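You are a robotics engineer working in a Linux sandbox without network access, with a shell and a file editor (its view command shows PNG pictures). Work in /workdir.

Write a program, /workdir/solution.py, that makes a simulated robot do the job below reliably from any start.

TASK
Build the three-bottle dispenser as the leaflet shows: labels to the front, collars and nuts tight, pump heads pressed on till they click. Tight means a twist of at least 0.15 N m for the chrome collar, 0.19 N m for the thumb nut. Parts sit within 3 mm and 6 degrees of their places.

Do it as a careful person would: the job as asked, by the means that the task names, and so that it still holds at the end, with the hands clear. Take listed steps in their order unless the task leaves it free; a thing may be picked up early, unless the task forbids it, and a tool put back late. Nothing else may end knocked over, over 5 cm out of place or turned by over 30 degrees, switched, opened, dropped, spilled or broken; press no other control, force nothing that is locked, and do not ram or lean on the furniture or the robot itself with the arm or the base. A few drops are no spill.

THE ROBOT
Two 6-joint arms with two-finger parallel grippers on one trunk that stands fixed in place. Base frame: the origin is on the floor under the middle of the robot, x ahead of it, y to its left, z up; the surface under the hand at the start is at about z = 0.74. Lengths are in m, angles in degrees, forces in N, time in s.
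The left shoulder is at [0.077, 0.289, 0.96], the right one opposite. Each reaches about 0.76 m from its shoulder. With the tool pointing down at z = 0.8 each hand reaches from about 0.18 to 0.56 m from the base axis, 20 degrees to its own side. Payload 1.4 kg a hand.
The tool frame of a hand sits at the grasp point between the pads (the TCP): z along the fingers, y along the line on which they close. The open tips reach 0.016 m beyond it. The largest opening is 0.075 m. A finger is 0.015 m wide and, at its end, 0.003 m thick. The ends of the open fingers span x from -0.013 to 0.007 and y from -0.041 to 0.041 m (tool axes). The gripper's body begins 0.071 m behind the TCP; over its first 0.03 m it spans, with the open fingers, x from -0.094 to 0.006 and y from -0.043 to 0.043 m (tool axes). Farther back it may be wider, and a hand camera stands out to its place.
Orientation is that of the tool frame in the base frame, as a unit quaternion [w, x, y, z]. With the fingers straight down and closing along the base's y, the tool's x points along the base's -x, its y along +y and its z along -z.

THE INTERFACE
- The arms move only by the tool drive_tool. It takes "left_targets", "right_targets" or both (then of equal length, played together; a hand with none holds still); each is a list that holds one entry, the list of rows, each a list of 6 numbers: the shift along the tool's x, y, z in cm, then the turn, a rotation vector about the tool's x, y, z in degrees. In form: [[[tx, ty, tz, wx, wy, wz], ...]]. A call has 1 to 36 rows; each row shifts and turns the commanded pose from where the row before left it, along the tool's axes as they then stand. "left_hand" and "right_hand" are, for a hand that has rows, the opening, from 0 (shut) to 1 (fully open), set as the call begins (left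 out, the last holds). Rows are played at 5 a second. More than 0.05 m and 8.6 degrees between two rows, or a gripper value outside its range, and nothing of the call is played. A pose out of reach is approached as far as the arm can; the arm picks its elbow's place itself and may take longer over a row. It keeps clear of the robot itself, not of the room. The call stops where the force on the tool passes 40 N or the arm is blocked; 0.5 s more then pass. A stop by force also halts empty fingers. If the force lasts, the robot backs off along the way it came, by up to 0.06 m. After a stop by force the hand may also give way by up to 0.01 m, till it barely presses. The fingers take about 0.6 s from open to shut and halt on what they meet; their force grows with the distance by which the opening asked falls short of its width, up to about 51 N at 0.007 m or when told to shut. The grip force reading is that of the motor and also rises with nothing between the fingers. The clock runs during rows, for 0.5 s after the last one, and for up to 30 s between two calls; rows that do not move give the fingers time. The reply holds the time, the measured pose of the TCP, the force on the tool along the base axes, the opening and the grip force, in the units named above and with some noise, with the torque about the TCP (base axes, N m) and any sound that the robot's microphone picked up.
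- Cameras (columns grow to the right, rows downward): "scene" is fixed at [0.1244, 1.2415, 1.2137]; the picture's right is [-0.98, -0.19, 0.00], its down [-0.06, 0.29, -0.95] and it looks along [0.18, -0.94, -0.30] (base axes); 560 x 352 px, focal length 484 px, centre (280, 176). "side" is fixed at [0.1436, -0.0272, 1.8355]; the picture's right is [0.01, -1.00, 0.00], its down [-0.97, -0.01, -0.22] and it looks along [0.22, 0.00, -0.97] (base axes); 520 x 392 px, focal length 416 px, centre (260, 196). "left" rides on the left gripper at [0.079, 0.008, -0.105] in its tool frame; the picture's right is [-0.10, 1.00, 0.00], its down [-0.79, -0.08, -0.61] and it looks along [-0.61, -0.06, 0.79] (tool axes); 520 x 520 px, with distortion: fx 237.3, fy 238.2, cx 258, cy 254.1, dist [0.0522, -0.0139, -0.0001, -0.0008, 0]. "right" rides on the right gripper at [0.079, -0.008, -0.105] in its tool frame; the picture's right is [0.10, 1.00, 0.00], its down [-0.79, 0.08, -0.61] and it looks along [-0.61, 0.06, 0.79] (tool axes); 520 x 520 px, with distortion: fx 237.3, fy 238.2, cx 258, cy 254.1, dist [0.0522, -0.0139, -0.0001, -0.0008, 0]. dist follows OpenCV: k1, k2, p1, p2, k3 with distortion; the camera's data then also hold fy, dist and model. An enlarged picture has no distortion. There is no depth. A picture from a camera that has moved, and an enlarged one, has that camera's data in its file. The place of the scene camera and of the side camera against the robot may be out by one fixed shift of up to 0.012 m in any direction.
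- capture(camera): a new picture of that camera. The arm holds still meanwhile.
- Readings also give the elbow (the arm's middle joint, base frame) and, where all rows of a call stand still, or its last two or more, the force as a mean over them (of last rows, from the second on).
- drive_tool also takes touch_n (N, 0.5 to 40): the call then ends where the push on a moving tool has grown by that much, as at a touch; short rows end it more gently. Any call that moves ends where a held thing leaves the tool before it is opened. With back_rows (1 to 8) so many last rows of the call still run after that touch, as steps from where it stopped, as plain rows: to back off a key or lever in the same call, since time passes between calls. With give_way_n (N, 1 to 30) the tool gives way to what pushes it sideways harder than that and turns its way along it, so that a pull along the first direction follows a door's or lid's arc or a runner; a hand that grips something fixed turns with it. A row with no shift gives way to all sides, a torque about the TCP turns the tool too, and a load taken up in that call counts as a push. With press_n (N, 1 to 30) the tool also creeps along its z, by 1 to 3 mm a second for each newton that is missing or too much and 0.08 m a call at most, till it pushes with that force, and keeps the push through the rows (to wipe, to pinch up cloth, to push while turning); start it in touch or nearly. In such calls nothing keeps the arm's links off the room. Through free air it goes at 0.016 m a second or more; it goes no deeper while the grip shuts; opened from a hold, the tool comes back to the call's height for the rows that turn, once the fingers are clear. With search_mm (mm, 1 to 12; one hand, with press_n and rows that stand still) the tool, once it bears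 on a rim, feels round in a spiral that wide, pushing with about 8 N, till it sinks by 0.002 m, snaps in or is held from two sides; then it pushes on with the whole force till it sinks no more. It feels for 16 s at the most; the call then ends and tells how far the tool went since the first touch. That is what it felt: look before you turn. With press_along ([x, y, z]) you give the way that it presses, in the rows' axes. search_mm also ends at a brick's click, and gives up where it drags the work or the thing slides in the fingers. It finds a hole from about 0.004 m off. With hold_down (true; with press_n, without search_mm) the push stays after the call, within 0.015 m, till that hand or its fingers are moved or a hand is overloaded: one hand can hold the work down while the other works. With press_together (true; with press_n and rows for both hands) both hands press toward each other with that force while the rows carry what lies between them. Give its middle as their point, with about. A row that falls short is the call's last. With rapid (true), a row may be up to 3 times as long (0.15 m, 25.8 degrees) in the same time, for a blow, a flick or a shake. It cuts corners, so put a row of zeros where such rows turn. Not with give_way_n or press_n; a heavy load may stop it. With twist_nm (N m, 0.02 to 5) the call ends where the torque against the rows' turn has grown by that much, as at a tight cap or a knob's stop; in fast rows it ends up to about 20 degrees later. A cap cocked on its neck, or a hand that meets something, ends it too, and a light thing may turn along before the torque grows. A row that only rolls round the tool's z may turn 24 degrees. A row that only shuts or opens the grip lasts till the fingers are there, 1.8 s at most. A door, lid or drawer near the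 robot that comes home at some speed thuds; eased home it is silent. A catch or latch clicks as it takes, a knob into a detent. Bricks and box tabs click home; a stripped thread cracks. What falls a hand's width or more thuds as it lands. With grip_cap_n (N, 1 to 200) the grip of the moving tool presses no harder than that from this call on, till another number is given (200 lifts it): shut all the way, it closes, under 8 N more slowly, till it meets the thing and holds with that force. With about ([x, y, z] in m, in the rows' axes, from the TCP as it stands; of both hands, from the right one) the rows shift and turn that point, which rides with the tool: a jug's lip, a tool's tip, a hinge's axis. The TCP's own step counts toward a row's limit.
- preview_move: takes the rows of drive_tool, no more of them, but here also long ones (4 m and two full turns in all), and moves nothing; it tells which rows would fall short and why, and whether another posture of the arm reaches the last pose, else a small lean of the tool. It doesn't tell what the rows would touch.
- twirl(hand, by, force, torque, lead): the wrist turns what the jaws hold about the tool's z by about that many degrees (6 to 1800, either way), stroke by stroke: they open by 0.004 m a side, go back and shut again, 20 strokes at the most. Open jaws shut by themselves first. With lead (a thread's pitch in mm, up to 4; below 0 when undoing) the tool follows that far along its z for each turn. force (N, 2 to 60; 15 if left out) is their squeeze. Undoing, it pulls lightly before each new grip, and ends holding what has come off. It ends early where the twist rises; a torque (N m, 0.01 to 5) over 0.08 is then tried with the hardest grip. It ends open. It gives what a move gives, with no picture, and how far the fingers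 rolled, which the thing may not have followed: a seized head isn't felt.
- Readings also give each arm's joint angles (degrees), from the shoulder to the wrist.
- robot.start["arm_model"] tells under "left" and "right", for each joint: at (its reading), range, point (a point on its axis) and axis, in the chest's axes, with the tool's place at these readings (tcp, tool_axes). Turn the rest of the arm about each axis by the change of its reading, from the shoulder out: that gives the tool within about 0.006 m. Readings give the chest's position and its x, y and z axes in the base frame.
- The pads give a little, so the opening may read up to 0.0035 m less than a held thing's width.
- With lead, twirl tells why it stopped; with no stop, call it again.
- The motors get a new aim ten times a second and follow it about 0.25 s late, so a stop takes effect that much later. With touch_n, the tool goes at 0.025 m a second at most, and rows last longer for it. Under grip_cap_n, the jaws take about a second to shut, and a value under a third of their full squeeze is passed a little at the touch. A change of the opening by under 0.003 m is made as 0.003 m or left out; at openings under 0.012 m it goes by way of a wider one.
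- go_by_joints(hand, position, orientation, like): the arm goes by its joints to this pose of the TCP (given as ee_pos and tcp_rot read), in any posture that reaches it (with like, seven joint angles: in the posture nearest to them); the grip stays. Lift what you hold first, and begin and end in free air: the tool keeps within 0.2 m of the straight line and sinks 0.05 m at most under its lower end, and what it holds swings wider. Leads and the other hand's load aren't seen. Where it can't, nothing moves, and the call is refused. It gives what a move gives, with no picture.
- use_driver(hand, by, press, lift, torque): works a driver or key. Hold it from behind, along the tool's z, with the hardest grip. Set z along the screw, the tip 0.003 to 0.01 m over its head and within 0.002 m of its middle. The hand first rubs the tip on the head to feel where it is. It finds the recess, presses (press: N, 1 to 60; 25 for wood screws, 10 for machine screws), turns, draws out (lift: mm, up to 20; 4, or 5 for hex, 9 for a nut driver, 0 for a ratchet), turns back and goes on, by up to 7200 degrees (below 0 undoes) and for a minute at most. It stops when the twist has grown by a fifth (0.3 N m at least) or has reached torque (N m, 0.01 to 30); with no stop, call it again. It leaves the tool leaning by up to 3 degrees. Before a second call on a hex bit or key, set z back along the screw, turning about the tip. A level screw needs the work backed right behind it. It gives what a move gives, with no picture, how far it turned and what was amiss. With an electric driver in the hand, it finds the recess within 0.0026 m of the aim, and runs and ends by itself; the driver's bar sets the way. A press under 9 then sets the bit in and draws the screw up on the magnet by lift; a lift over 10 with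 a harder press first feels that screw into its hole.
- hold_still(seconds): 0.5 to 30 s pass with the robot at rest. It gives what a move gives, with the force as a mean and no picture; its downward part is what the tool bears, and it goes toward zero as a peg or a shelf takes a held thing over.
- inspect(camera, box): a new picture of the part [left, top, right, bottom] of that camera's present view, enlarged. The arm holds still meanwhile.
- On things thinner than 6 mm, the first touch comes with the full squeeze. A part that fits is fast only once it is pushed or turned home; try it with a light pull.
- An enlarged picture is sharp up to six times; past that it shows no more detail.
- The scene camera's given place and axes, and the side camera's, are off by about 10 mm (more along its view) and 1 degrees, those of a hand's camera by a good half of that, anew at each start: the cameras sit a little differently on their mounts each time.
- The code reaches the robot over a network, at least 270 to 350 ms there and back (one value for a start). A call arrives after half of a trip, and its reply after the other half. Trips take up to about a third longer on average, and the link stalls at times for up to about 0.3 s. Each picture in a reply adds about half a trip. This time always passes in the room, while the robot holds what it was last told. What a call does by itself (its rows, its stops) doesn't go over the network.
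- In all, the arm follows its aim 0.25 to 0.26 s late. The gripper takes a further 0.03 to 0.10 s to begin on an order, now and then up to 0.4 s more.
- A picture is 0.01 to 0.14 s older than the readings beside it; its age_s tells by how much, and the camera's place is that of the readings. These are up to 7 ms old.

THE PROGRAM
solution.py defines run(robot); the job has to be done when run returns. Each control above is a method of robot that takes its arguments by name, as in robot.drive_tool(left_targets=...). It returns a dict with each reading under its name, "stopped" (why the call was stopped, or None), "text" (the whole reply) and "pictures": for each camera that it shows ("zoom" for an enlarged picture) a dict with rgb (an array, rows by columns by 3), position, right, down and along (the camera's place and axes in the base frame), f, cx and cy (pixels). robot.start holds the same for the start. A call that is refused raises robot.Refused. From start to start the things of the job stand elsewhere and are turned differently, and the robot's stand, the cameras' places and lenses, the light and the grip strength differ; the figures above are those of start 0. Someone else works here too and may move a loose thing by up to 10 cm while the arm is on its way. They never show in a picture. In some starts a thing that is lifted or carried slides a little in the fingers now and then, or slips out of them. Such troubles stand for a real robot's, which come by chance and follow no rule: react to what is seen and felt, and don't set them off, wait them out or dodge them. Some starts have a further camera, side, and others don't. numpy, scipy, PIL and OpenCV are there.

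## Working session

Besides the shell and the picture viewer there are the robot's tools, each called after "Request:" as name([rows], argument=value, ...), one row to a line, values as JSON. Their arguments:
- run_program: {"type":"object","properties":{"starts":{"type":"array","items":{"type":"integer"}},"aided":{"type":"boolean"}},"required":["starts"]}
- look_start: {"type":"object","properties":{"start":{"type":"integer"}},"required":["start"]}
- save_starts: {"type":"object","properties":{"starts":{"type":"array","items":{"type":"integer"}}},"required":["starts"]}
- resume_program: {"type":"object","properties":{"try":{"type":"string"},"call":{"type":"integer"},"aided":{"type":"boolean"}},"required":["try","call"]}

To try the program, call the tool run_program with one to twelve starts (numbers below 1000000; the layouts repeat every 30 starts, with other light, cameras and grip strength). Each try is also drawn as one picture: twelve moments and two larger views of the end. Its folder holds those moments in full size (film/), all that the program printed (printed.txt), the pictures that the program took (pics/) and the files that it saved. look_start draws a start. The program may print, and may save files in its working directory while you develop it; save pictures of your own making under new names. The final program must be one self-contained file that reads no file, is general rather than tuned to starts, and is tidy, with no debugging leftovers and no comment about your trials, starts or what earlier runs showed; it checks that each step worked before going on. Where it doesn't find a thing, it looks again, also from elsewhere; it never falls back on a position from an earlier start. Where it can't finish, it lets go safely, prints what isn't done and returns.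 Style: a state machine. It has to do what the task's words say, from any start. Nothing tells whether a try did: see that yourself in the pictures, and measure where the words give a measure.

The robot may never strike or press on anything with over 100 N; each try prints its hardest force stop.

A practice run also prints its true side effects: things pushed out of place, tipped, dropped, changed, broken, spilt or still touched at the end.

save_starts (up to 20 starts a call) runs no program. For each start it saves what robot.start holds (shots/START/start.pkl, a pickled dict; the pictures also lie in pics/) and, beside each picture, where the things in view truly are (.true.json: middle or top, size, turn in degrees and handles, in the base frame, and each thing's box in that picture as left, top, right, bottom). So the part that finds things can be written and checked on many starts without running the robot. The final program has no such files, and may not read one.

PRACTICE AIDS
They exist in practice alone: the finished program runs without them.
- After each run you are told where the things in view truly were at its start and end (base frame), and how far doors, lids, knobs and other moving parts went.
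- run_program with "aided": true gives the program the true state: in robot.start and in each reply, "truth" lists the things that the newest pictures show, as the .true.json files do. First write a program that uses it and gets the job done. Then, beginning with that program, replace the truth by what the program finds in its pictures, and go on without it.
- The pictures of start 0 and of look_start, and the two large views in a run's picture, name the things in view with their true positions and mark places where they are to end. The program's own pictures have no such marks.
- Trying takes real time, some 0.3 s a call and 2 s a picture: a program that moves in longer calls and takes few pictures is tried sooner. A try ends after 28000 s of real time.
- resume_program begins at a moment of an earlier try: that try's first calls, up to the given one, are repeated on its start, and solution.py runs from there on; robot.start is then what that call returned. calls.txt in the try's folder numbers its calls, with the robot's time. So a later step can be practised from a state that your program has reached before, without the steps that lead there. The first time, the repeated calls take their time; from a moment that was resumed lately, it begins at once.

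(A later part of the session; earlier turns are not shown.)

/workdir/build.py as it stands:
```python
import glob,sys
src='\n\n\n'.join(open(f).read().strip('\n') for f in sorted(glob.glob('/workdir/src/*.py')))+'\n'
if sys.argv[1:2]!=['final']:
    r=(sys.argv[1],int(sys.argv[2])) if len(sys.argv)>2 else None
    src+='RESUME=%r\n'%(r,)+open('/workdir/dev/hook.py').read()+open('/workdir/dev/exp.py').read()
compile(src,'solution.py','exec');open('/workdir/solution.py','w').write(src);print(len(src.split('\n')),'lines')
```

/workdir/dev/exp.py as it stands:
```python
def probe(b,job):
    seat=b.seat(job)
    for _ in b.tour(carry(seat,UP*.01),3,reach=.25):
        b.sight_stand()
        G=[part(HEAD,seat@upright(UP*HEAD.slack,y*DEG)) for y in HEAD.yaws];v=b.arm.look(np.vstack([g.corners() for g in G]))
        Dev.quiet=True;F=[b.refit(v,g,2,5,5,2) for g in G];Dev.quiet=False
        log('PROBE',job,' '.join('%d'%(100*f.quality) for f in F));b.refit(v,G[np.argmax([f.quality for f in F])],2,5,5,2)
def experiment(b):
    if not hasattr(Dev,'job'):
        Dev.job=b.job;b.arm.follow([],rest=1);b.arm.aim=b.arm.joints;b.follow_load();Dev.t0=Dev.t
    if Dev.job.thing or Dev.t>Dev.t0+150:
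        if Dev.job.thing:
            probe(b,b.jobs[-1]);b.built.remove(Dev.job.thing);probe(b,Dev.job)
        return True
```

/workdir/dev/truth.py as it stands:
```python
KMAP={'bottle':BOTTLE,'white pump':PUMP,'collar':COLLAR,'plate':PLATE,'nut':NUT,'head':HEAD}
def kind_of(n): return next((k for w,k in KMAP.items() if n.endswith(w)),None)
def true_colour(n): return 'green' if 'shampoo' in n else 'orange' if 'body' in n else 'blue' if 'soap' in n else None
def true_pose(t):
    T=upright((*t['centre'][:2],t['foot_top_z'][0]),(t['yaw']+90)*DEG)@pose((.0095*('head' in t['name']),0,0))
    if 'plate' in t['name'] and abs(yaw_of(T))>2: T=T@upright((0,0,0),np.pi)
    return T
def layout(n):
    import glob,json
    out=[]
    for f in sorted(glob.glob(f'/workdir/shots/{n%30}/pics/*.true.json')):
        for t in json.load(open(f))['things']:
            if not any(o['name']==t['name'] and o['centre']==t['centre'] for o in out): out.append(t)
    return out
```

Request:
resume_program(try="047_start173", call=747, aided=true)

```text
start 173: the program ran to its end; ended at 1860 s after 43 calls; force stops 0; side effects: none; picture: runs/050_start173/film.png
truly, at the start (base frame, m): square shampoo bottle middle [0.448, 0.301, 0.789], turned -116.0 degrees; white pump middle [0.55, -0.252, 0.795], turned -90.0 degrees; square body wash bottle middle [0.363, 0.315, 0.789], turned 36.0 degrees; white pump middle [0.55, -0.3, 0.795], turned -90.0 degrees; square hand soap bottle middle [0.374, 0.215, 0.789], turned -79.0 degrees; white pump middle [0.55, -0.348, 0.795], turned -90.0 degrees; locking plate middle [0.53, 0.3, 0.754], turned -90.0 degrees; chrome collar middle [0.559, -0.17, 0.747], turned 50.0 degrees; pump head middle [0.312, -0.096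, 0.75], turned 131.0 degrees; chrome collar middle [0.477, -0.215, 0.747], turned -85.0 degrees; pump head middle [0.308, -0.263, 0.75], turned -96.0 degrees; chrome collar middle [0.422, -0.388, 0.747], turned -114.0 degrees; pump head middle [0.386, -0.296, 0.75], turned 23.0 degrees; thumb nut middle [0.274, -0.197, 0.747], turned -109.0 degrees; thumb nut middle [0.298, -0.37, 0.747], turned -111.0 degrees; dispenser stand middle [0.42, 0.0, 0.795], turned -90.0 degrees
truly, at the end (base frame, m): square shampoo bottle middle [0.42, 0.063, 0.795], turned -90.0 degrees; white pump middle [0.421, 0.063, 0.825], turned -12.0 degrees; square body wash bottle middle [0.42, 0.001, 0.795], turned -90.0 degrees; white pump middle [0.42, -0.062, 0.825], turned -46.0 degrees; square hand soap bottle middle [0.42, -0.062, 0.795], turned -92.0 degrees; white pump middle [0.42, 0.001, 0.825], turned -57.0 degrees; locking plate middle [0.42, 0.0, 0.834], turned -90.0 degrees; chrome collar middle [0.42, -0.062, 0.842], turned 68.0 degrees; pump head middle [0.411, 0.063, 0.874], turned -90.0 degrees; chrome collar middle [0.42, 0.063, 0.842], turned -43.0 degrees; pump head middle [0.411, 0.001, 0.874], turned -90.0 degrees; chrome collar middle [0.42, 0.001, 0.842], turned -60.0 degrees; pump head middle [0.386, -0.296, 0.75], turned 23.0 degrees; thumb nut middle [0.421, 0.116, 0.843], turned -106.0 degrees; thumb nut middle [0.42, -0.116, 0.843], turned -4.0 degrees; dispenser stand middle [0.42, 0.0, 0.795], turned -90.0 degrees
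calls 790 time 1858.3 real 153
```

```bash
cd /workdir; r=$(ls -d runs/*_start173 | tail -1); echo $r; cut -c1-170 $r/dev.log | grep -v STAND
```

```text
runs/050_start173
== click @747 1754s real0 head 0
 #748 1756s r n1 [0. 0. 0.]  F [ 1.7  1.2 10.8] T [0.02, -0.07, 0.0] w24.4 f60   
 #749 1759s r n12 [0. 0. 0.] press=20 F [ 0.5 -0.  18.6] T [0.0, -0.1, 0.01] w24.4 f61   
 #750 1762s r n12 [0. 0. 0.] press=25 F [-0.6 -1.1 23.9] T [-0.04, -0.12, 0.0] w24.4 f60   
 #751 1765s r n12 [0. 0. 0.] press=30 F [-1.7 -1.7 27.7] T [-0.04, -0.17, -0.03] w24.8 f60   
 #752 1769s r n12 [0. 0. 0.] press=30 F [-1.7 -1.2 29.9] T [-0.08, -0.19, 0.0] w24.8 f60   
 #753 1771s r n10 [0. 0. 0.] press=1 F [-2.3 -1.6  7.9] T [0.03, -0.05, -0.01] w24.8 f60   
  v755 head q0.97 n147 sh0.81 d [-0.  -0.   0.1  0.7 -0.8 -0. ] at [ -1.9  -1.2 133.7] tilt0.9 yaw0.8 vs truth [-8.1 -2.   0.7] yaw 1 (tilt 1)
== draw_back @755 1771s real44 head 0
 #756 1774s r n5 [0. 0. 0.] press=1 F [-2.  -1.7  1.4] T [0.0, -0.02, 0.01] w24.8 f60   
 #757 1776s r n6 [ -2.    0.3 -11.8]  F [-1.1 -0.9 -0.6] T [0.01, -0.04, 0.0] w24.8 f60   
== align @757 1776s real53 head 0
  v759 head q0.98 n149 sh0.81 d [-0.  0.  0. -0. -0. -0.] at [ -1.   -0.6 142.8] tilt1.1 yaw0.8 vs truth [-8.2 -2.4  0.8] yaw 1 (tilt 1)
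  v759 pump q0.96 n55 sh0.27 d [1.2 0.4 0.1 0.  0.  0. ] at [ 1.2  0.4 36.1] tilt0.0 yaw1.0 vs truth [-8.6 -2.4  0.1] yaw 0 (tilt 0)
 #760 1779s r n4 [-2.5  0.   1.6]  F [-1.9 -1.5 -0.5] T [0.0, -0.03, -0.02] w24.8 f60   
  v762 head q0.95 n145 sh0.81 d [ 0.  0. -0. -0.  0. -0.] at [  0.8   0.8 143.7] tilt0.2 yaw0.8 vs truth [-8.4 -3.  -0.3] yaw 1 (tilt 0)
  v762 pump q0.95 n63 sh0.32 d [1.2 0.4 0.1 0.  0.  0. ] at [ 1.2  0.4 36.1] tilt0.0 yaw1.0 vs truth [-8.5 -2.4  0.1] yaw 0 (tilt 0)
== insert @762 1779s real63 head 0
 #763 1784s r n14 [0. 0. 0.] press=4 F [0.6 0.4 2.8] T [-0.02, 0.02, -0.03] w24.8 f60   
  v764 head q0.97 n148 sh0.81 d [ 0. -0.  0.  0. -0. -0.] at [ -0.9  -0.7 133.5] tilt0.3 yaw0.7 vs truth [-8.2 -2.5 -0.5] yaw 1 (tilt 0)
 #765 1788s r n10 [0. 0. 0.] press=4 F [0.8 0.6 4. ] T [-0.04, -0.04, 0.01] w24.8 f60   
  v766 head q0.97 n147 sh0.81 d [ 0.   0.  -0.  -0.  -0.  -0.1] at [  0.7   0.4 129.6] tilt0.1 yaw0.6 vs truth [-8.5 -2.4 -0.4] yaw 1 (tilt 0)
== click @766 1788s real82 head 0
 #767 1791s r n12 [0. 0. 0.] press=20 F [ 1.   0.1 15.7] T [-0.08, 0.03, 0.01] w24.8 f60  {'heard': 'snap'} 
 #768 1794s r n10 [0. 0. 0.] press=1 F [-1.3 -1.   4.2] T [-0.01, 0.0, 0.0] w24.8 f60   
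== release @768 1794s real98 head 0
 #769 1796s r n2 [0. 0. 0.] grip=200 open=0.48 F [-1.4 -1.6 -0.3] T [0.02, -0.02, 0.02] w35.7 f0   
 #770 1798s r n6 [ -6.1   1.6 -39.1]  F [-1.3 -1.4  0. ] T [0.01, 0.02, 0.01] w35.7 f0   
== verify @770 1798s real101 head 0
  v772 head q0.96 n176 sh1.00 d [-0.9  0.4 -0.2  0.1  0.  -0.3] at [  0.4   0.8 123.8] tilt0.1 yaw0.6 vs truth [-8.9 -2.  -0.2] yaw 1 (tilt 0)
== choose @772 1798s real102 head 0
 #773 1802s r n12 [ 33.5 -36.  -78.3] open=1 F [2.2 1.5 1. ] T [0.02, 0.0, 0.03] w74.8 f0   
PROBE head at -62 mm 17 13 21 22 16 16 17 18 17 15 14 8 12 8 10 9 12 7 9 8 10 11 6 7 10 8 15 14 11 13 16 14 10 11 13 15
  v775 head q0.22 n44 sh1.00 d [ 0.2 -0.3 -5.2  0.6  1.9 -2.1] at [  0.2 -62.3 125.8] tilt2.0 yaw28.8 
 #776 1812s r n21 [  35.5 -114.6  -56.3] open=1 F [2.4 0.1 1.1] T [0.01, 0.01, 0.03] w74.8 f0   
PROBE head at -62 mm 28 23 23 22 26 25 28 35 33 38 34 31 32 29 33 34 32 30 33 33 26 32 35 33 32 34 31 34 34 33 24 25 21 23 23 23
  v778 head q0.38 n69 sh1.00 d [ 2.   0.2 -3.3 -0.2  0.2 -1.9] at [  2.  -61.9 127.7] tilt0.3 yaw89.0 
 #779 1825s r n36 [ 36.5 142.9  -2.4] open=1 F [0.8 1.2 0.4] T [-0.03, 0.04, -0.02] w74.8 f0   
PROBE head at -62 mm 17 8 10 9 6 7 7 7 5 6 7 7 6 5 7 5 4 2 7 7 6 3 8 8 2 8 7 7 7 9 10 9 10 18 21 20
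  v781 head q0.21 n43 sh1.00 d [-1.6 -2.3 -5.8 -1.4 -0.9 -2.9] at [ -1.6 -64.3 125.2] tilt1.7 yaw-21.9 
 #782 1836s r n22 [-32.2  45.5 -22.8] open=1 F [2.1 0.9 0.5] T [-0.02, 0.05, 0.02] w74.8 f0   
PROBE head at 0 mm 93 93 78 79 78 73 78 78 74 75 76 71 71 73 74 74 76 74 74 74 72 70 72 69 71 77 77 78 77 80 81 78 79 76 75 93
  v784 head q0.93 n175 sh1.00 d [ 0.1  0.9 -7.1  0.2 -0.1 -0.1] at [  0.1   0.9 123.9] tilt0.2 yaw0.9 vs truth [-9.2 -1.9 -0.1] yaw 1 (tilt 0)
 #785 1845s r n21 [  28.1 -103.1   16.1] open=1 F [2.3 0.4 0.8] T [-0.02, 0.02, 0.0] w74.8 f0   
PROBE head at 0 mm 96 96 87 82 81 82 82 83 84 83 81 83 78 87 88 92 85 91 90 87 92 91 89 89 89 91 88 86 87 82 82 85 85 85 86 97
  v787 head q0.97 n190 sh1.00 d [-0.3  1.6 -7.2  0.2 -0.1  9.8] at [ -0.3   1.6 123.8] tilt0.3 yaw0.7 vs truth [-9.6 -1.2 -0.2] yaw 1 (tilt 0)
 #788 1858s r n36 [ 37.  139.7  -4.6] open=1 F [1.1 1.  0.4] T [0.0, 0.04, 0.03] w74.8 f0   
PROBE head at 0 mm 98 98 83 82 82 77 78 78 78 78 78 78 79 79 79 80 76 75 77 77 80 79 80 77 80 76 79 76 78 78 75 80 78 80 79 98
  v790 head q0.98 n197 sh1.00 d [ 0.1  0.7 -7.1  0.3 -0.1 -0.5] at [  0.1   0.7 123.9] tilt0.3 yaw0.4 vs truth [-9.1 -2.1 -0.1] yaw 0 (tilt 0)
!! calls 790 time 1858.3 real 153
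```

```bash
cd /workdir && ls && ls src dev | head -150 && python3 build.py final && cp solution.py dev/final_candidate6.py && wc solution.py && awk 'length>104' solution.py | head && diff dev/final_candidate5.py solution.py
```

```text
build.py
dev
mont.py
pics
runs
shots
solution.py
src
start0
dev:
cal0.pkl
cal1.pkl
dims.py
ed.py
exp.py
exp_drop.py
exp_full.py
exp_noscrew.py
exp_onejob.py
exp_random_drops.py
exp_stretch.py
final_candidate1.py
final_candidate2.py
final_candidate3.py
final_candidate4.py
final_candidate5.py
hook.py
kin0.py
lib.py
src_candidate4
src_candidate5
st173
sum.py
sum2.py
sum3.py
t1.py
t10.py
t11.py
t12.py
t13.py
t14.py
t15.py
t16.py
t17.py
t18.py
t19.py
t2.py
t20.py
t21.py
t22.py
t23.py
t24.py
t25.py
t26.py
t27.py
t28.py
t29.py
t3.py
t30.py
t31.py
t32.py
t33.py
t34.py
t35.py
t36.py
t4.py
t40.py
t41.py
t42.py
t43.py
t44.py
t45.py
t46.py
t47.py
t48.py
t49.py
t5.py
t50.py
t51.py
t52.py
t53.py
t54.py
t55.py
t56.py
t57.py
t58.py
t59.py
t6.py
t60.py
t61.py
t62.py
t63.py
t64.py
t65.py
t66.py
t67.py
t68.py
t69.py
t7.py
t70.py
t71.py
t72.py
t8.py
t9.py
truth.py
vis0.py

src:
10_geometry.py
20_shapes.py
30_vision.py
40_kinematics.py
50_arm.py
60_world.py
65_find.py
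70_plan.py
75_bench.py
80_job.py
2302 lines
  2301  13316 109791 solution.py
2108,2109c2108
<         """Lowers the part until it rests. If it catches on the way, the hand feels for the hole,
<         and if that fails too, takes the part up a little to line it up anew."""
---
>         """Lowers the part until it rests. If it catches on the way, the hand feels for the hole."""
2126a2126,2130
>         return 'draw_back'
> 
>     def draw_back(self):
>         """Takes a part that has caught up a little, to line it up anew."""
>         arm, plan = self.arm, self.plan
2129c2133
<             raise Trouble('the %s does not go down' % load.kind.name)
---
>             raise Trouble('the %s does not go down' % self.load.kind.name)
2181c2185,2186
<         """Presses a head harder and harder until it snaps on."""
---
>         """Presses a head harder and harder until it snaps on. If no snap is heard, a look tells
>         whether it has caught on the rim of the stem."""
2189c2194,2195
<                 break
---
>                 arm.press(1, 2)
>                 return 'release'
2191c2197,2200
<         return 'release'
---
>         self.sight_stand()
>         self.check_load()
>         caught = self.load.pose[2, 3] > plan.goal[2, 3] + plan.slack - 1 * MM
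>         return 'draw_back' if caught else 'release'
2265,2266c2274,2278
<             thing = part(job.kind, lifted(seat, job.kind.slack), job.colour)
<             if self.measure(self.arm.look(thing.corners()), thing, 2, 5, 5, 2):
---
>             guesses = [part(job.kind, seat @ upright(UP * job.kind.slack, yaw * DEG), job.colour)
>                        for yaw in (HEAD.yaws if job.kind is HEAD else [0])]
>             view = self.arm.look(np.vstack([guess.corners() for guess in guesses]))
>             thing = max(guesses, key=lambda guess: self.refit(view, guess, 2, 5, 5, 2).quality)
>             if self.measure(view, thing, 2, 5, 5, 2):
```

Request:
run_program(starts=[203,190,197,206])

```text
start 203: the program ran to its end; ended at 2007 s after 838 calls; force stops 0; side effects: none; picture: runs/051_start203/film.png
truly, at the start (base frame, m): square shampoo bottle middle [0.448, 0.301, 0.789], turned -116.0 degrees; white pump middle [0.55, -0.252, 0.795], turned -90.0 degrees; square body wash bottle middle [0.363, 0.315, 0.789], turned 36.0 degrees; white pump middle [0.55, -0.3, 0.795], turned -90.0 degrees; square hand soap bottle middle [0.374, 0.215, 0.789], turned -79.0 degrees; white pump middle [0.55, -0.348, 0.795], turned -90.0 degrees; locking plate middle [0.53, 0.3, 0.754], turned -90.0 degrees; chrome collar middle [0.559, -0.17, 0.747], turned 50.0 degrees; pump head middle [0.312, -0.096, 0.75], turned 131.0 degrees; chrome collar middle [0.477, -0.215, 0.747], turned -85.0 degrees; pump head middle [0.308, -0.263, 0.75], turned -96.0 degrees; chrome collar middle [0.422, -0.388, 0.747], turned -114.0 degrees; pump head middle [0.386, -0.296, 0.75], turned 23.0 degrees; thumb nut middle [0.274, -0.197, 0.747], turned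 -109.0 degrees; thumb nut middle [0.298, -0.37, 0.747], turned -111.0 degrees; dispenser stand middle [0.42, 0.0, 0.795], turned -90.0 degrees
truly, at the end (base frame, m): square shampoo bottle middle [0.42, 0.062, 0.795], turned -92.0 degrees; white pump middle [0.421, 0.062, 0.825], turned -33.0 degrees; square body wash bottle middle [0.42, 0.0, 0.795], turned -90.0 degrees; white pump middle [0.42, -0.062, 0.825], turned -134.0 degrees; square hand soap bottle middle [0.42, -0.062, 0.795], turned -92.0 degrees; white pump middle [0.421, 0.001, 0.825], turned -59.0 degrees; locking plate middle [0.421, 0.0, 0.834], turned -91.0 degrees; chrome collar middle [0.42, -0.062, 0.842], turned 78.0 degrees; pump head middle [0.411, 0.062, 0.874], turned -90.0 degrees; chrome collar middle [0.42, 0.062, 0.842], turned -54.0 degrees; pump head middle [0.411, -0.062, 0.874], turned -90.0 degrees; chrome collar middle [0.42, 0.0, 0.842], turned -82.0 degrees; pump head middle [0.411, 0.001, 0.874], turned -90.0 degrees; thumb nut middle [0.42, 0.116, 0.843], turned -106.0 degrees; thumb nut middle [0.42, -0.116, 0.843], turned -8.0 degrees
bring: the left hand did not arrive (stopped in row 12 (left hand): the held thing left the tool; the commanded pose is now the measured one)
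The dispenser is built.

start 190: the program ran to its end; ended at 1955 s after 851 calls; force stops 0; side effects: none; picture: runs/051_start190/film.png
truly, at the start (base frame, m): square shampoo bottle middle [0.342, 0.262, 0.789], turned -61.0 degrees; white pump middle [0.6, -0.252, 0.795], turned -90.0 degrees; square body wash bottle middle [0.42, 0.293, 0.789], turned 5.0 degrees; white pump middle [0.6, -0.3, 0.795], turned -90.0 degrees; square hand soap bottle middle [0.479, 0.193, 0.789], turned -87.0 degrees; white pump middle [0.6, -0.348, 0.795], turned -90.0 degrees; locking plate middle [0.581, 0.298, 0.754], turned -88.0 degrees; chrome collar middle [0.499, -0.186, 0.747], turned 37.0 degrees; pump head middle [0.426, -0.208, 0.75], turned -113.0 degrees; chrome collar middle [0.49, -0.313, 0.747], turned -96.0 degrees; pump head middle [0.344, -0.294, 0.75], turned -61.0 degrees; chrome collar middle [0.536, -0.37, 0.747], turned -55.0 degrees; pump head middle [0.367, -0.4, 0.75], turned -68.0 degrees; thumb nut middle [0.338, -0.128, 0.747], turned -52.0 degrees; thumb nut middle [0.331, -0.189, 0.747], turned 2.0 degrees; dispenser stand middle [0.47, 0.0, 0.795], turned -90.0 degrees
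truly, at the end (base frame, m): square shampoo bottle middle [0.472, 0.061, 0.795], turned -90.0 degrees; white pump middle [0.472, 0.001, 0.825], turned -36.0 degrees; square body wash bottle middle [0.471, 0.0, 0.795], turned -91.0 degrees; white pump middle [0.472, -0.062, 0.825], turned -122.0 degrees; square hand soap bottle middle [0.471, -0.062, 0.795], turned -91.0 degrees; white pump middle [0.472, 0.061, 0.825], turned -85.0 degrees; locking plate middle [0.471, 0.0, 0.834], turned -91.0 degrees; chrome collar middle [0.471, 0.0, 0.842], turned 31.0 degrees; pump head middle [0.463, 0.062, 0.875], turned -93.0 degrees; chrome collar middle [0.472, 0.061, 0.842], turned -73.0 degrees; pump head middle [0.462, -0.062, 0.874], turned -91.0 degrees; chrome collar middle [0.471, -0.062, 0.842], turned -27.0 degrees; pump head middle [0.462, 0.001, 0.874], turned -91.0 degrees; thumb nut middle [0.471, 0.116, 0.843], turned -65.0 degrees; thumb nut middle [0.471, -0.116, 0.843], turned -34.0 degrees
verify: the head does not sit right
The dispenser is built.

start 197: the program ran to its end; ended at 2714 s after 1106 calls; force stops 0; side effects: none; picture: runs/051_start197/film.png
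truly, at the start (base frame, m): square shampoo bottle middle [0.276, 0.336, 0.789], turned -62.0 degrees; white pump middle [0.55, -0.202, 0.795], turned -90.0 degrees; square body wash bottle middle [0.33, 0.435, 0.789], turned -85.0 degrees; white pump middle [0.55, -0.25, 0.795], turned -90.0 degrees; square hand soap bottle middle [0.374, 0.258, 0.789], turned -90.0 degrees; white pump middle [0.55, -0.298, 0.795], turned -90.0 degrees; locking plate middle [0.531, 0.354, 0.754], turned -90.0 degrees; chrome collar middle [0.419, -0.183, 0.747], turned -97.0 degrees; pump head middle [0.321, -0.085, 0.75], turned -91.0 degrees; chrome collar middle [0.434, -0.128, 0.747], turned 29.0 degrees; pump head middle [0.344, -0.146, 0.75], turned -95.0 degrees; chrome collar middle [0.486, -0.201, 0.747], turned -74.0 degrees; pump head middle [0.369, -0.269, 0.75], turned -20.0 degrees; thumb nut middle [0.305, -0.202, 0.747], turned -119.0 degrees; thumb nut middle [0.316, -0.299, 0.747], turned -81.0 degrees; dispenser stand middle [0.42, 0.05, 0.795], turned -90.0 degrees
truly, at the end (base frame, m): square shampoo bottle middle [0.42, 0.113, 0.795], turned -90.0 degrees; white pump middle [0.421, 0.052, 0.825], turned -107.0 degrees; square body wash bottle middle [0.42, 0.052, 0.795], turned -90.0 degrees; white pump middle [0.421, -0.011, 0.825], turned -105.0 degrees; square hand soap bottle middle [0.42, -0.011, 0.795], turned -90.0 degrees; white pump middle [0.421, 0.112, 0.825], turned -60.0 degrees; locking plate middle [0.42, 0.051, 0.834], turned -90.0 degrees; chrome collar middle [0.42, 0.113, 0.842], turned -145.0 degrees; pump head middle [0.412, -0.01, 0.874], turned -99.0 degrees; chrome collar middle [0.42, 0.052, 0.842], turned -55.0 degrees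; pump head middle [0.411, 0.112, 0.874], turned -90.0 degrees; chrome collar middle [0.42, -0.011, 0.842], turned -63.0 degrees; pump head middle [0.411, 0.052, 0.874], turned -90.0 degrees; thumb nut middle [0.42, 0.167, 0.843], turned 132.0 degrees; thumb nut middle [0.42, -0.065, 0.843], turned 21.0 degrees
bring: the left hand did not arrive (stopped in row 6 (left hand): the held thing left the tool; the commanded pose is now the measured one)
bring: the right hand did not arrive (stopped in row 35 (right hand): the held thing left the tool; the commanded pose is now the measured one)
bring: the right hand did not arrive (stopped in row 25 (right hand): the held thing left the tool; the commanded pose is now the measured one)
bring: the left hand did not arrive (stopped in row 11 (left hand): the held thing left the tool; the commanded pose is now the measured one)
bring: the right hand did not arrive (stopped in row 6 (right hand): the held thing left the tool; the commanded pose is now the measured one)
The dispenser is built.

start 206: the program ran to its end; ended at 2117 s after 861 calls; force stops 0; side effects: none; picture: runs/051_start206/film.png
truly, at the start (base frame, m): square shampoo bottle middle [0.319, 0.323, 0.789], turned -116.0 degrees; white pump middle [0.55, -0.252, 0.795], turned -90.0 degrees; square body wash bottle middle [0.327, 0.455, 0.789], turned -144.0 degrees; white pump middle [0.55, -0.3, 0.795], turned -90.0 degrees; square hand soap bottle middle [0.29, 0.19, 0.789], turned -113.0 degrees; white pump middle [0.55, -0.348, 0.795], turned -90.0 degrees; locking plate middle [0.53, 0.3, 0.754], turned -90.0 degrees; chrome collar middle [0.525, -0.138, 0.747], turned -62.0 degrees; pump head middle [0.376,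 -0.198, 0.75], turned -104.0 degrees; chrome collar middle [0.481, -0.246, 0.747], turned -87.0 degrees; pump head middle [0.382, -0.264, 0.75], turned -112.0 degrees; chrome collar middle [0.485, -0.397, 0.747], turned 38.0 degrees; pump head middle [0.397, -0.344, 0.75], turned -85.0 degrees; thumb nut middle [0.298, -0.231, 0.747], turned 41.0 degrees; thumb nut middle [0.29, -0.336, 0.747], turned 6.0 degrees; dispenser stand middle [0.42, 0.0, 0.795], turned -90.0 degrees
truly, at the end (base frame, m): square shampoo bottle middle [0.42, 0.063, 0.795], turned -91.0 degrees; white pump middle [0.421, 0.001, 0.825], turned -26.0 degrees; square body wash bottle middle [0.42, 0.001, 0.795], turned -90.0 degrees; white pump middle [0.421, -0.061, 0.825], turned -39.0 degrees; square hand soap bottle middle [0.421, -0.061, 0.795], turned -91.0 degrees; white pump middle [0.421, 0.063, 0.825], turned -77.0 degrees; locking plate middle [0.42, 0.0, 0.834], turned -90.0 degrees; chrome collar middle [0.42, 0.001, 0.842], turned -53.0 degrees; pump head middle [0.411, -0.061, 0.874], turned -90.0 degrees; chrome collar middle [0.421, -0.061, 0.842], turned -64.0 degrees; pump head middle [0.411, 0.001, 0.874], turned -90.0 degrees; chrome collar middle [0.42, 0.063, 0.842], turned 38.0 degrees; pump head middle [0.411, 0.063, 0.874], turned -91.0 degrees; thumb nut middle [0.42, 0.116, 0.843], turned 1.0 degrees; thumb nut middle [0.42, -0.116, 0.843], turned 129.0 degrees
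bring: the left hand did not arrive (stopped in row 5 (left hand): the held thing left the tool; the commanded pose is now the measured one)
approach: the head is not where it was
bring: the right hand did not arrive (stopped in row 10 (right hand): the held thing left the tool; the commanded pose is now the measured one)
The dispenser is built.
```

```bash
cd /workdir && cat src/80_job.py
```

```text
# ------------------------------------------------------------------------- state machine

TIGHT = 0.4             # N m, well over what collars and nuts need and well under what they bear
MOST_TROUBLES = 25
MOST_TRIES = 10         # at any one job


class Job:
    """One part that is to go to one place along the stand."""

    def __init__(self, kind, along, colour=None):
        self.kind, self.along, self.colour = kind, along * MM, colour
        self.thing = None               # is set once the job is done
        self.tries = self.shifts = 0

    def takes(self, thing):
        return thing.kind is self.kind and thing.colour == self.colour

    def __str__(self):
        return '%s at %d mm' % (self.kind.name, round(self.along / MM))


def leaflet(colours):
    """The jobs in their order, for pockets with tags of these colours."""
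    steps = ((PUMP, POCKETS), (COLLAR, POCKETS), (PLATE, [0]), (NUT, POSTS), (HEAD, POCKETS))
    return ([Job(BOTTLE, along, colour) for along, colour in zip(POCKETS, colours)]
            + [Job(kind, along) for kind, places in steps for along in places])


class Builder(Bench):
    """Each state is a method that does one step, checks it and returns the next state's name.
    A step that goes wrong raises Trouble, which leads to recover."""

    def __init__(self, robot):
        super().__init__(robot)
        self.robot, self.state, self.troubles = robot, 'find_stand', 0
        self.jobs, self.job, self.plan, self.winding = leaflet(HUES), None, None, None
        self.calibrated = []            # the arms that are
        self.lost = None                # where the part that went missing was last known to be

    def advance(self):
        try:
            self.state = getattr(self, self.state)()
        except (Trouble, ValueError, self.robot.Refused) as trouble:
            print('%s: %s' % (self.state, trouble))
            self.troubles += 1
            if self.state in ('give_up', 'finish'):
                self.state = 'finish' if self.state == 'give_up' else None
            else:
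                self.state = 'recover' if self.troubles < MOST_TROUBLES else 'give_up'

    def open_jobs(self):
        return [job for job in self.jobs if not job.thing]

    def missing(self):
        """The kinds of which too few loose parts are known."""
        jobs = self.open_jobs()
        return {job.kind for job in jobs if sum(map(job.takes, self.loose))
                < sum(other.kind is job.kind and other.colour == job.colour for other in jobs)}

    def seat(self, job):
        return self.stand.pose @ pose((0, job.along, job.kind.seat))

    def forget(self, thing):
        """Has the next search look for this part anew."""
        self.loose.remove(thing)
        self.lost = pose(thing.middle())

    def aim(self, height):
        """The tool's pose that holds the part at this height over its goal."""
        return lifted(self.plan.goal, height) @ inverse(self.held)

    # Getting to know the table

    def find_stand(self):
        """Finds the stand with the camera of an arm that is not calibrated yet."""
        self.use(next(arm for arm in self.arms if arm not in self.calibrated))
        fit, colours = self.look_for_stand()
        if self.stand is None:
            self.stand = Thing(STAND, upright((*fit.pose[:2, 3], TABLE), yaw_of(fit.pose)))
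            self.easel = Thing(EASEL, self.stand.pose)
            self.furniture += [self.stand, self.easel]
            self.jobs = leaflet(colours)
        centre = pose(self.stand.pose[:3, 3])
        trial = self.arm.calibration.moved_to(self.arm.joints)
        trial.learn(trial.slopes(centre[:3, 3]),
                    twist_of(inverse(centre) @ fit.pose @ inverse(self.stand.pose) @ centre),
                    np.diag(np.repeat([2 * MM, 0.5 * DEG], 3) ** -2))
        self.arm.calibration = trial
        return 'calibrate'

    def calibrate(self):
        """Sights the stand from many postures, and the fingertips against it."""
        arm, views, sightings = self.arm, [], 0
        window = arm.window(carry(arm.tool, FINGERTIP + [(0, -0.05, 0), (0, 0.05, 0)]))
        for seed in range(3):
            for _ in self.tour(carry(self.stand.pose, UP * 0.03), 7, seed=seed):
                sightings += self.sight_stand()
                views.append(arm.look(window=window))
            if sightings >= 6 and arm.calibration.learn_fingertips(views, arm.opening):
                self.calibrated.append(arm)
                return 'find_stand' if len(self.calibrated) < len(self.arms) else 'survey'
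        raise Trouble('the %s arm could not be calibrated' % arm.side)

    def tiles(self, xs, width):
        """Points of the table, so far behind the stand and up to this far to either side."""
        return [carry(self.stand.pose, (x, y, 0))
                for y in np.arange(-width, width + 0.1, 0.2) for x in xs]

    def survey(self):
        """Looks over the whole table, tile by tile."""
        left, right = (carry(arm.calibration.seat(arm.calibration.values), SHOULDERS[arm.side])
                       for arm in self.arms)
        self.deck.pose = (upright((left + right) / 2, np.arctan2(*(left - right)[1::-1]) - np.pi / 2)
                          @ pose(-(SHOULDERS['left'] + SHOULDERS['right']) / 2))
        for centre in self.tiles((-0.11, 0.08), 0.4):
            self.use(self.arms[int(centre[1] < 0)])
            for _ in self.tour(centre, 1, reach=0.32, pitch=20):
                self.look_over(centre)
        return 'search'

    def scans(self, rounds):
        """Scans of the table for as long as parts are missing. Each round has its middle, its
        radius and a number of looks."""
        for centre, radius, count in rounds:
            if self.missing():
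                self.use(self.arms[int(centre[1] < 0)])
                for _ in self.tour(centre, count, 0.18 + 0.8 * radius, pitch=30, seed=self.troubles):
                    yield self.scan(centre, radius)
                    if not self.missing():
                        break

    def sweep(self, rounds, patience):
        """Examines what stands out in the scans, and then so many of the vaguer hunches."""
        hunches, examined = [], []

        def follow_up(stray):
            if stray.kind in self.missing() and len(stray.near(examined)) < 2:
                examined.append(stray)
                self.examine(stray)

        for scan in self.scans(rounds):
            for kind in self.missing():
                for stray in self.suspects(scan, kind):
                    hunches.append(stray)
                    if self.stands_out([scan.view], stray, 0.46, 0.08):
                        follow_up(stray)
                    if kind not in self.missing():
                        break
        ranked = sorted(hunches, key=lambda stray: -sum(other.merit for other in stray.near(hunches)))
        fresh = (stray for stray in ranked if not stray.near(examined))
        for stray in itertools.islice(fresh, patience):
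            follow_up(stray)

    def search(self):
        """Looks for parts that are missing: near where one was lost, then anywhere."""
        first = np.r_[(self.stand.pose if self.lost is None else self.lost)[:2, 3], TABLE]
        tiles = self.tiles((-0.13, 0.02, 0.17), 0.5)
        tiles.sort(key=lambda tile: np.linalg.norm(tile - first))
        self.sweep([(first, 0.09, 2), (first, 0.17, 3)], 3)
        self.sweep([(tile, 0.15, 2) for tile in tiles], 15)
        self.lost = None
        if self.unseen in self.furniture:
            self.furniture.remove(self.unseen)
            self.furniture += [Thing(RACK if thing.kind is PUMP else CRADLE,
                                     pose(thing.pose[:3, 3], self.stand.pose[:3, :3]))
                               for thing in self.loose if thing.kind.foot]
        return 'choose'

    def choose(self):
        """Takes up the next job, and plans which hand is to bring which part, and how."""
        self.plan = None
        self.place_easel()
        if not self.open_jobs():
            return 'finish'
        job = self.job = self.open_jobs()[0]
        seat, choice = self.seat(job), list(filter(job.takes, self.loose))
        if not choice or job.tries >= MOST_TRIES:
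            return 'give_up'
        choice = ([thing for thing in choice if distance(thing.pose, seat) < 0.02]
                  or [thing for thing in choice if fallen(thing.pose)]
                  or [thing for thing in choice if thing.merit == EXAMINED] or choice)
        thing, off = choice[0], carry(inverse(seat), choice[0].pose[:3, 3])
        if fallen(thing.pose):
            plans = [plan for arm in self.arms
                     for plan in plans_to_right(arm, thing, seat, self.stand, self.things())]
        elif not thing.label_known:
            return 'read_label'
        elif job.kind.slack and np.hypot(*off[:2]) < 3 * MM and off[2] < job.kind.slack + 2 * MM:
            plans = plans_in_place(self.arms, thing, seat, self.things(thing))
        else:
            plans = plans_to_seat(self.arms, choice, seat, self.stand, self.things())
        if all(plan.cost > min(SHIFT * (1 + job.shifts), HOPELESS) for plan in plans):
            plans += plans_to_shift(self.arms, thing, self.stand, self.things())
            plans += plans_to_drag(self.arms, thing, self.things())
        return self.take_up(plans, thing)

    def take_up(self, plans, thing):
        """Sets out on the best of these plans for a part. Returns the state that it begins with."""
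        job, plan = self.job, min(plans, key=lambda plan: plan.cost, default=None)
        job.tries += 1
        if plan is None or plan.cost >= HOPELESS:
            self.forget(thing)
            raise Trouble('there is no way to bring the %s' % job)
        self.plan = plan
        job.shifts += plan.hold not in job.kind.holds
        return 'preview' if plan.seated and (job.kind is PLATE or job.tries > 2) else 'approach'

    def read_label(self):
        """Looks at a bottle's sides until the label is seen, or three bare ones. A bottle that
        shows too few of them where it stands is fetched nearer."""
        bottle = next(filter(self.job.takes, self.loose))
        self.use(self.arms[int(bottle.pose[1, 3] < 0)])
        bodies, votes, tried = self.bodies(bottle), np.zeros(4), np.zeros(4)
        tools = lookouts(self.arm, carry(bottle.pose, UP * 0.05), self.things(), 0.24, 45)

        def prospect(tool):
            eye = carry(tool, EYE)
            return sum(np.clip(facing(face, eye) - 0.35, 0, 0.25) / (1 + tries) ** 2
                       * (1 - hidden(eye, carry(face, LABEL[::7]), bodies).mean())
                       for face, vote, tries in zip(faces(bottle.pose), votes, tried) if not vote)

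        while tools and tried.sum() < 12:
            tools.sort(key=prospect)
            self.travel(tools.pop(), FULL_OPENING)
            view = self.arm.look(bottle.corners())
            shown = [facing(face, view.pose[:3, 3]) for face in faces(bottle.pose)]
            tried += np.array(shown) >= min(max(shown), 0.35)
            bottle.pose = faces(bottle.pose)[np.argmin(shown)]      # is fitted without its label
            if not self.measure(view, bottle, 3, 3, 3):
                self.forget(bottle)
                raise Trouble('the %s bottle is not where it was' % bottle.colour)
            bottle.pose = faces(bottle.pose)[-np.argmin(shown)]
            votes += [label_shows(view, face, bottle.colour, bodies) for face in faces(bottle.pose)]
            if np.sum(votes > 0) == 1 or np.sum(votes < 0) == 3:
                bottle.pose, bottle.label_known = faces(bottle.pose)[votes.argmax()], True
                return 'choose'
        bottle.pose = faces(bottle.pose)[votes.argmax()]
        return self.take_up(plans_to_shift(self.arms, bottle, self.stand, self.things()), bottle)

    # Fetching a part

    def preview(self):
        """Sights the stand from where the hand is going to be, as the part may hide it there."""
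        plan = self.plan
        self.use(plan.arm)
        self.travel(lifted(plan.goal, plan.drop + HOVER) @ inverse(plan.thing.pose) @ plan.grasp(),
                    plan.hold.opening)
        covered = plan.thing.kind is PLATE and distance(plan.thing.pose, plan.goal) < 0.02
        plan.sighted = self.sight_stand() or covered
        return 'approach'

    def approach(self):
        thing = self.plan.thing
        self.use(self.plan.arm)
        self.travel(lifted(self.plan.grasp(), HOVER), self.plan.hold.opening)
        leeway = max(3, self.arm.calibration.overreach(self.arm.joints) / 2 / MM)
        if not self.measure(self.arm.look(thing.corners()), thing, leeway, 3, 4):
            raise Trouble('the %s is not where it was' % thing.kind.name)
        return 'drag' if self.plan.hold is FINGERTIPS else 'grip'

    def drag(self):
        plan, arm = self.plan, self.arm
        arm.arrive(lifted(plan.grasp(), 4 * MM), HOVER)
        arm.press(2, 2)
        arm.press(2, 0.4, arm.line(arm.tool, plan.goal @ inverse(plan.origin) @ arm.tool, 3 * MM))
        arm.move(lifted(arm.tool, 0.04))
        self.plan = None
        self.forget(plan.thing)
        return 'search'

    def grip(self):
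        plan, thing, arm = self.plan, self.plan.thing, self.arm
        arm.arrive(plan.grasp(), HOVER + RISE)
        self.measure(arm.look(thing.corners()), thing, 1.5, 1, 2, thing.kind is PLATE)
        if np.linalg.norm(arm.tool[:3, 3] - plan.grasp()[:3, 3]) > 1.5 * MM:
            arm.arrive(plan.grasp(), HOVER)
        if flat_on_table(thing.kind, thing.pose):
            arm.press(1, 1)
        arm.grip(0)
        if not arm.holds(plan.hold.width):
            raise Trouble('the fingers missed the %s' % thing.kind.name)
        held = inverse(arm.tool) @ thing.pose
        self.held = pose((0, -carry(held, plan.hold.spot)[1], 0)) @ held
        self.load, self.width, plan.origin = thing, plan.hold.width, thing.pose
        return 'insert' if plan.in_place else 'lift'

    def lift(self):
        self.arm.move(lifted(self.arm.tool, clearance(self.load.kind, self.plan.origin)), stride=0.008)
        self.check_load()
        return 'bring'

    def bring(self):
        self.travel(self.aim(self.plan.drop + 0.006))
        return 'align'

    def align(self):
        """Lines the part up over its goal, and over the part that it goes onto."""
        plan, load, job = self.plan, self.load, self.job
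        below = next((other for other in self.jobs if plan.seated and other.along == job.along
                      and other.kind is {PUMP: BOTTLE, COLLAR: PUMP, HEAD: PUMP}.get(job.kind)), None)
        for _ in range(4):
            if plan.seated and load.kind is not PLATE:
                plan.sighted |= self.sight_stand()
            view = self.check_load(plan.goal[:3, 3] + UP * (plan.drop - 0.021))
            if below:
                below.thing.pose = self.seat(below)
                leeway = (1, 0.3, 1) if plan.sighted else (3, 2, 1)
                plan.sighted |= self.measure(view, below.thing, *leeway)
                plan.goal = pose((*(below.thing.pose - plan.goal)[:2, 3], 0)) @ plan.goal
            if plan.seated and not plan.sighted:
                raise Trouble('the stand is not where it was')
            turn = rotation_vector(inverse(plan.goal) @ load.pose)
            loose = 1 if plan.seated else 4
            if distance(plan.goal, load.pose) < loose * 0.8 * MM and np.abs(turn).max() < loose * DEG:
                break
            self.arm.nudge(self.aim(load.pose[2, 3] - plan.goal[2, 3] - 1 * MM))
        return 'insert'

    # Fitting it

    def insert(self):
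        """Lowers the part until it rests. If it catches on the way, the hand feels for the hole."""
        arm, plan, load = self.arm, self.plan, self.load
        rest, felt = plan.goal[2, 3] + plan.slack, False
        doubt = 1.8 if plan.slack else 4 if plan.seated and load.kind is PLATE else 8
        self.follow_load()
        for _ in range(5):
            before = load.pose[2, 3]
            arm.press(4, 2 + max(before - rest, 0) / 0.014)
            self.check_load()
            stalled = load.pose[2, 3] > before - 1 * MM
            if load.pose[2, 3] < rest + (doubt if stalled else 1.8) * MM:
                return 'release' if not plan.slack else 'click' if load.kind is HEAD else 'unhand'
            if stalled:
                if felt:
                    break
                felt = True
                arm.press(8, 1, search_mm=3)
                self.follow_load()
        return 'draw_back'

    def draw_back(self):
        """Takes a part that has caught up a little, to line it up anew."""
        arm, plan = self.arm, self.plan
        plan.catches += 1
        if plan.catches % 3 == 0:
            raise Trouble('the %s does not go down' % self.load.kind.name)
        arm.press(1, 1)
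        arm.move(lifted(arm.tool, 0.012), stride=0.004)
        return 'align'

    def unhand(self):
        """From here on the part is on its thread, and the hand only turns it."""
        self.load, self.winding = None, Winding(self.plan, self.things(self.plan.thing))
        return 'screw'

    def check_grip(self):
        if not self.arm.holds(self.width):
            raise Trouble('the fingers came off the %s' % self.job.kind.name)

    def screw(self):
        """One stroke, which ends early when the twist rises."""
        arm, winding = self.arm, self.winding
        path = [arm.aim] * 4 + winding.swing(winding.last, -1.5 * MM * UP)
        stopped = arm.follow(path, 0, rest=0, grip_cap_n=32, twist_nm=TIGHT / 2)
        self.check_grip()
        winding.stiff = stopped or arm.torque[2] > TIGHT / 2
        return 'swing_back'

    def swing_back(self):
        """Opens the fingers, turns them back, and sees how far down the part is."""
        arm, plan, thing, winding = self.arm, self.plan, self.plan.thing, self.winding
        winding.strokes -= 1
        if winding.strokes < 0:
            raise Trouble('the %s does not get tight' % thing.kind.name)
        path = [arm.aim] * 2 + winding.swing(winding.first, winding.lag)
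        arm.follow(path, self.width + 0.012, rest=1)
        thing.pose = lifted(plan.goal, thing.pose[2, 3] - plan.goal[2, 3])
        self.measure(arm.look(thing.corners()), thing, 2, 2)
        winding.centre_fingers()
        down = thing.pose[2, 3] < plan.goal[2, 3] + 0.4 * MM
        return 'tighten' if winding.stiff or down else 'screw'

    def tighten(self):
        """Turns on by small steps with the hardest grip, reading the twist at rest after each."""
        arm, winding = self.arm, self.winding
        friction = abs(arm.torque[2])
        arm.grip(0)
        self.check_grip()
        for azimuth in np.arange(winding.first, winding.last, -5 * DEG)[1:20]:
            arm.follow(winding.swing(azimuth)[-1:])
            self.check_grip()
            if arm.torque[2] - friction > TIGHT:
                return 'release'
        winding.stiff = arm.torque[2] - friction > TIGHT / 3
        return 'swing_back'

    def click(self):
        """Presses a head harder and harder until it snaps on. If no snap is heard, a look tells
        whether it has caught on the rim of the stem."""
        arm, plan = self.arm, self.plan
        miss = wrap(yaw_of(self.load.pose) - yaw_of(plan.goal))
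        if abs(miss) > 2 * DEG:
            arm.move(about(self.load.pose[:3, 3], -UP * miss) @ arm.tool)
        for force in (20, 25, 30, 30):
            arm.press(force, 2.5)
            if 'snap' in arm.heard:
                arm.press(1, 2)
                return 'release'
        arm.press(1, 2)
        self.sight_stand()
        self.check_load()
        caught = self.load.pose[2, 3] > plan.goal[2, 3] + plan.slack - 1 * MM
        return 'draw_back' if caught else 'release'

    def release(self):
        plan = self.plan
        self.let_go(self.width)
        if plan.seated or not fallen(plan.origin):
            return 'verify'
        self.plan = None
        self.forget(plan.thing)
        return 'search'

    def verify(self):
        """Looks whether the part sits where it should, if need be from other sides."""
        plan, thing = self.plan, self.plan.thing
        for _ in itertools.chain([None], self.tour(thing.corners().mean(0), 2, reach=0.22)):
            thing.pose = plan.goal
            sighted = not plan.seated or self.sight_stand()
            view = self.arm.look(thing.corners())
            if not self.measure(view, thing, 1.5, 2, 2, 0.5):
                continue
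            if not plan.seated:
                return 'choose'
            miss = twist_of(inverse(self.seat(self.job)) @ thing.pose)
            bare = thing.kind is BOTTLE and label_shows(
                view, thing.pose, thing.colour, self.bodies(thing)) < 0
            if (sighted and not bare and np.hypot(*miss[:2]) < 2.8 * MM and abs(miss[2]) < 1.7 * MM
                    and abs(miss[5]) * thing.kind.keyed < 4 * DEG):
                self.loose.remove(thing)
                self.built.append(thing)
                self.job.thing, thing.pose = thing, self.seat(self.job)
                return 'choose'
        raise Trouble('the %s does not sit right' % thing.kind.name)

    # When something went wrong

    def recover(self):
        """With the part still in hand, tries again or puts it back. Else looks for it anew."""
        arm, plan = self.arm, self.plan
        arm.aim = arm.joints
        if self.holding() and not plan.in_place and plan.setbacks < 3:
            plan.setbacks += 1
            self.follow_load()
            sunk = max(plan.goal[2, 3] + plan.drop - self.load.pose[2, 3], 0)
            arm.move(lifted(arm.tool, sunk + 0.01))
            self.check_load()
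            if plan.setbacks > 1:
                plan.goal, plan.seated = plan.origin, False
            return 'bring'
        self.set_down()
        self.follow_load()
        tool = plan and plan.grasp()
        self.let_go(plan.hold.width if plan else FULL_OPENING)
        if plan:
            arm.troubled.append(tool)
            self.plan = None
            self.forget(plan.thing)
        if len(self.calibrated) < len(self.arms):
            return 'find_stand'
        return 'check_stand' if self.job else 'survey'

    def check_stand(self):
        """Follows the stand if it was moved, and looks whether the part is on its seat."""
        job, seat = self.job, self.seat(self.job)
        self.use(min(self.arms, key=lambda arm: distance(seat, pose(SHOULDERS[arm.side]))))
        for _ in self.tour(carry(seat, UP * 0.01), 3, reach=0.25):
            if self.sight_stand():
                break
        else:
            found = self.look_for_stand()[0].pose
            move = upright((*found[:2, 3], TABLE), yaw_of(found)) @ inverse(self.stand.pose)
            for thing in [self.stand, *self.built]:
                thing.pose = move @ thing.pose
            return 'search'
        if self.lost is not None and distance(self.lost, seat) < 0.05:
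            guesses = [part(job.kind, seat @ upright(UP * job.kind.slack, yaw * DEG), job.colour)
                       for yaw in (HEAD.yaws if job.kind is HEAD else [0])]
            view = self.arm.look(np.vstack([guess.corners() for guess in guesses]))
            thing = max(guesses, key=lambda guess: self.refit(view, guess, 2, 5, 5, 2).quality)
            if self.measure(view, thing, 2, 5, 5, 2):
                thing.merit = EXAMINED
                self.loose.append(thing)
        return 'search'

    def give_up(self):
        """Sets down what the hand may hold, where it is."""
        if self.load:
            self.set_down()
            self.let_go(self.width)
        return 'finish'

    def finish(self):
        print('Not done: ' + ', '.join(map(str, self.open_jobs())) if self.open_jobs()
              else 'The dispenser is built.')
        for arm in sorted(self.arms, key=lambda arm: arm is not self.arm):
            self.park(arm)
        return None


def run(robot):
    builder = Builder(robot)
    while builder.state:
        builder.advance()
```

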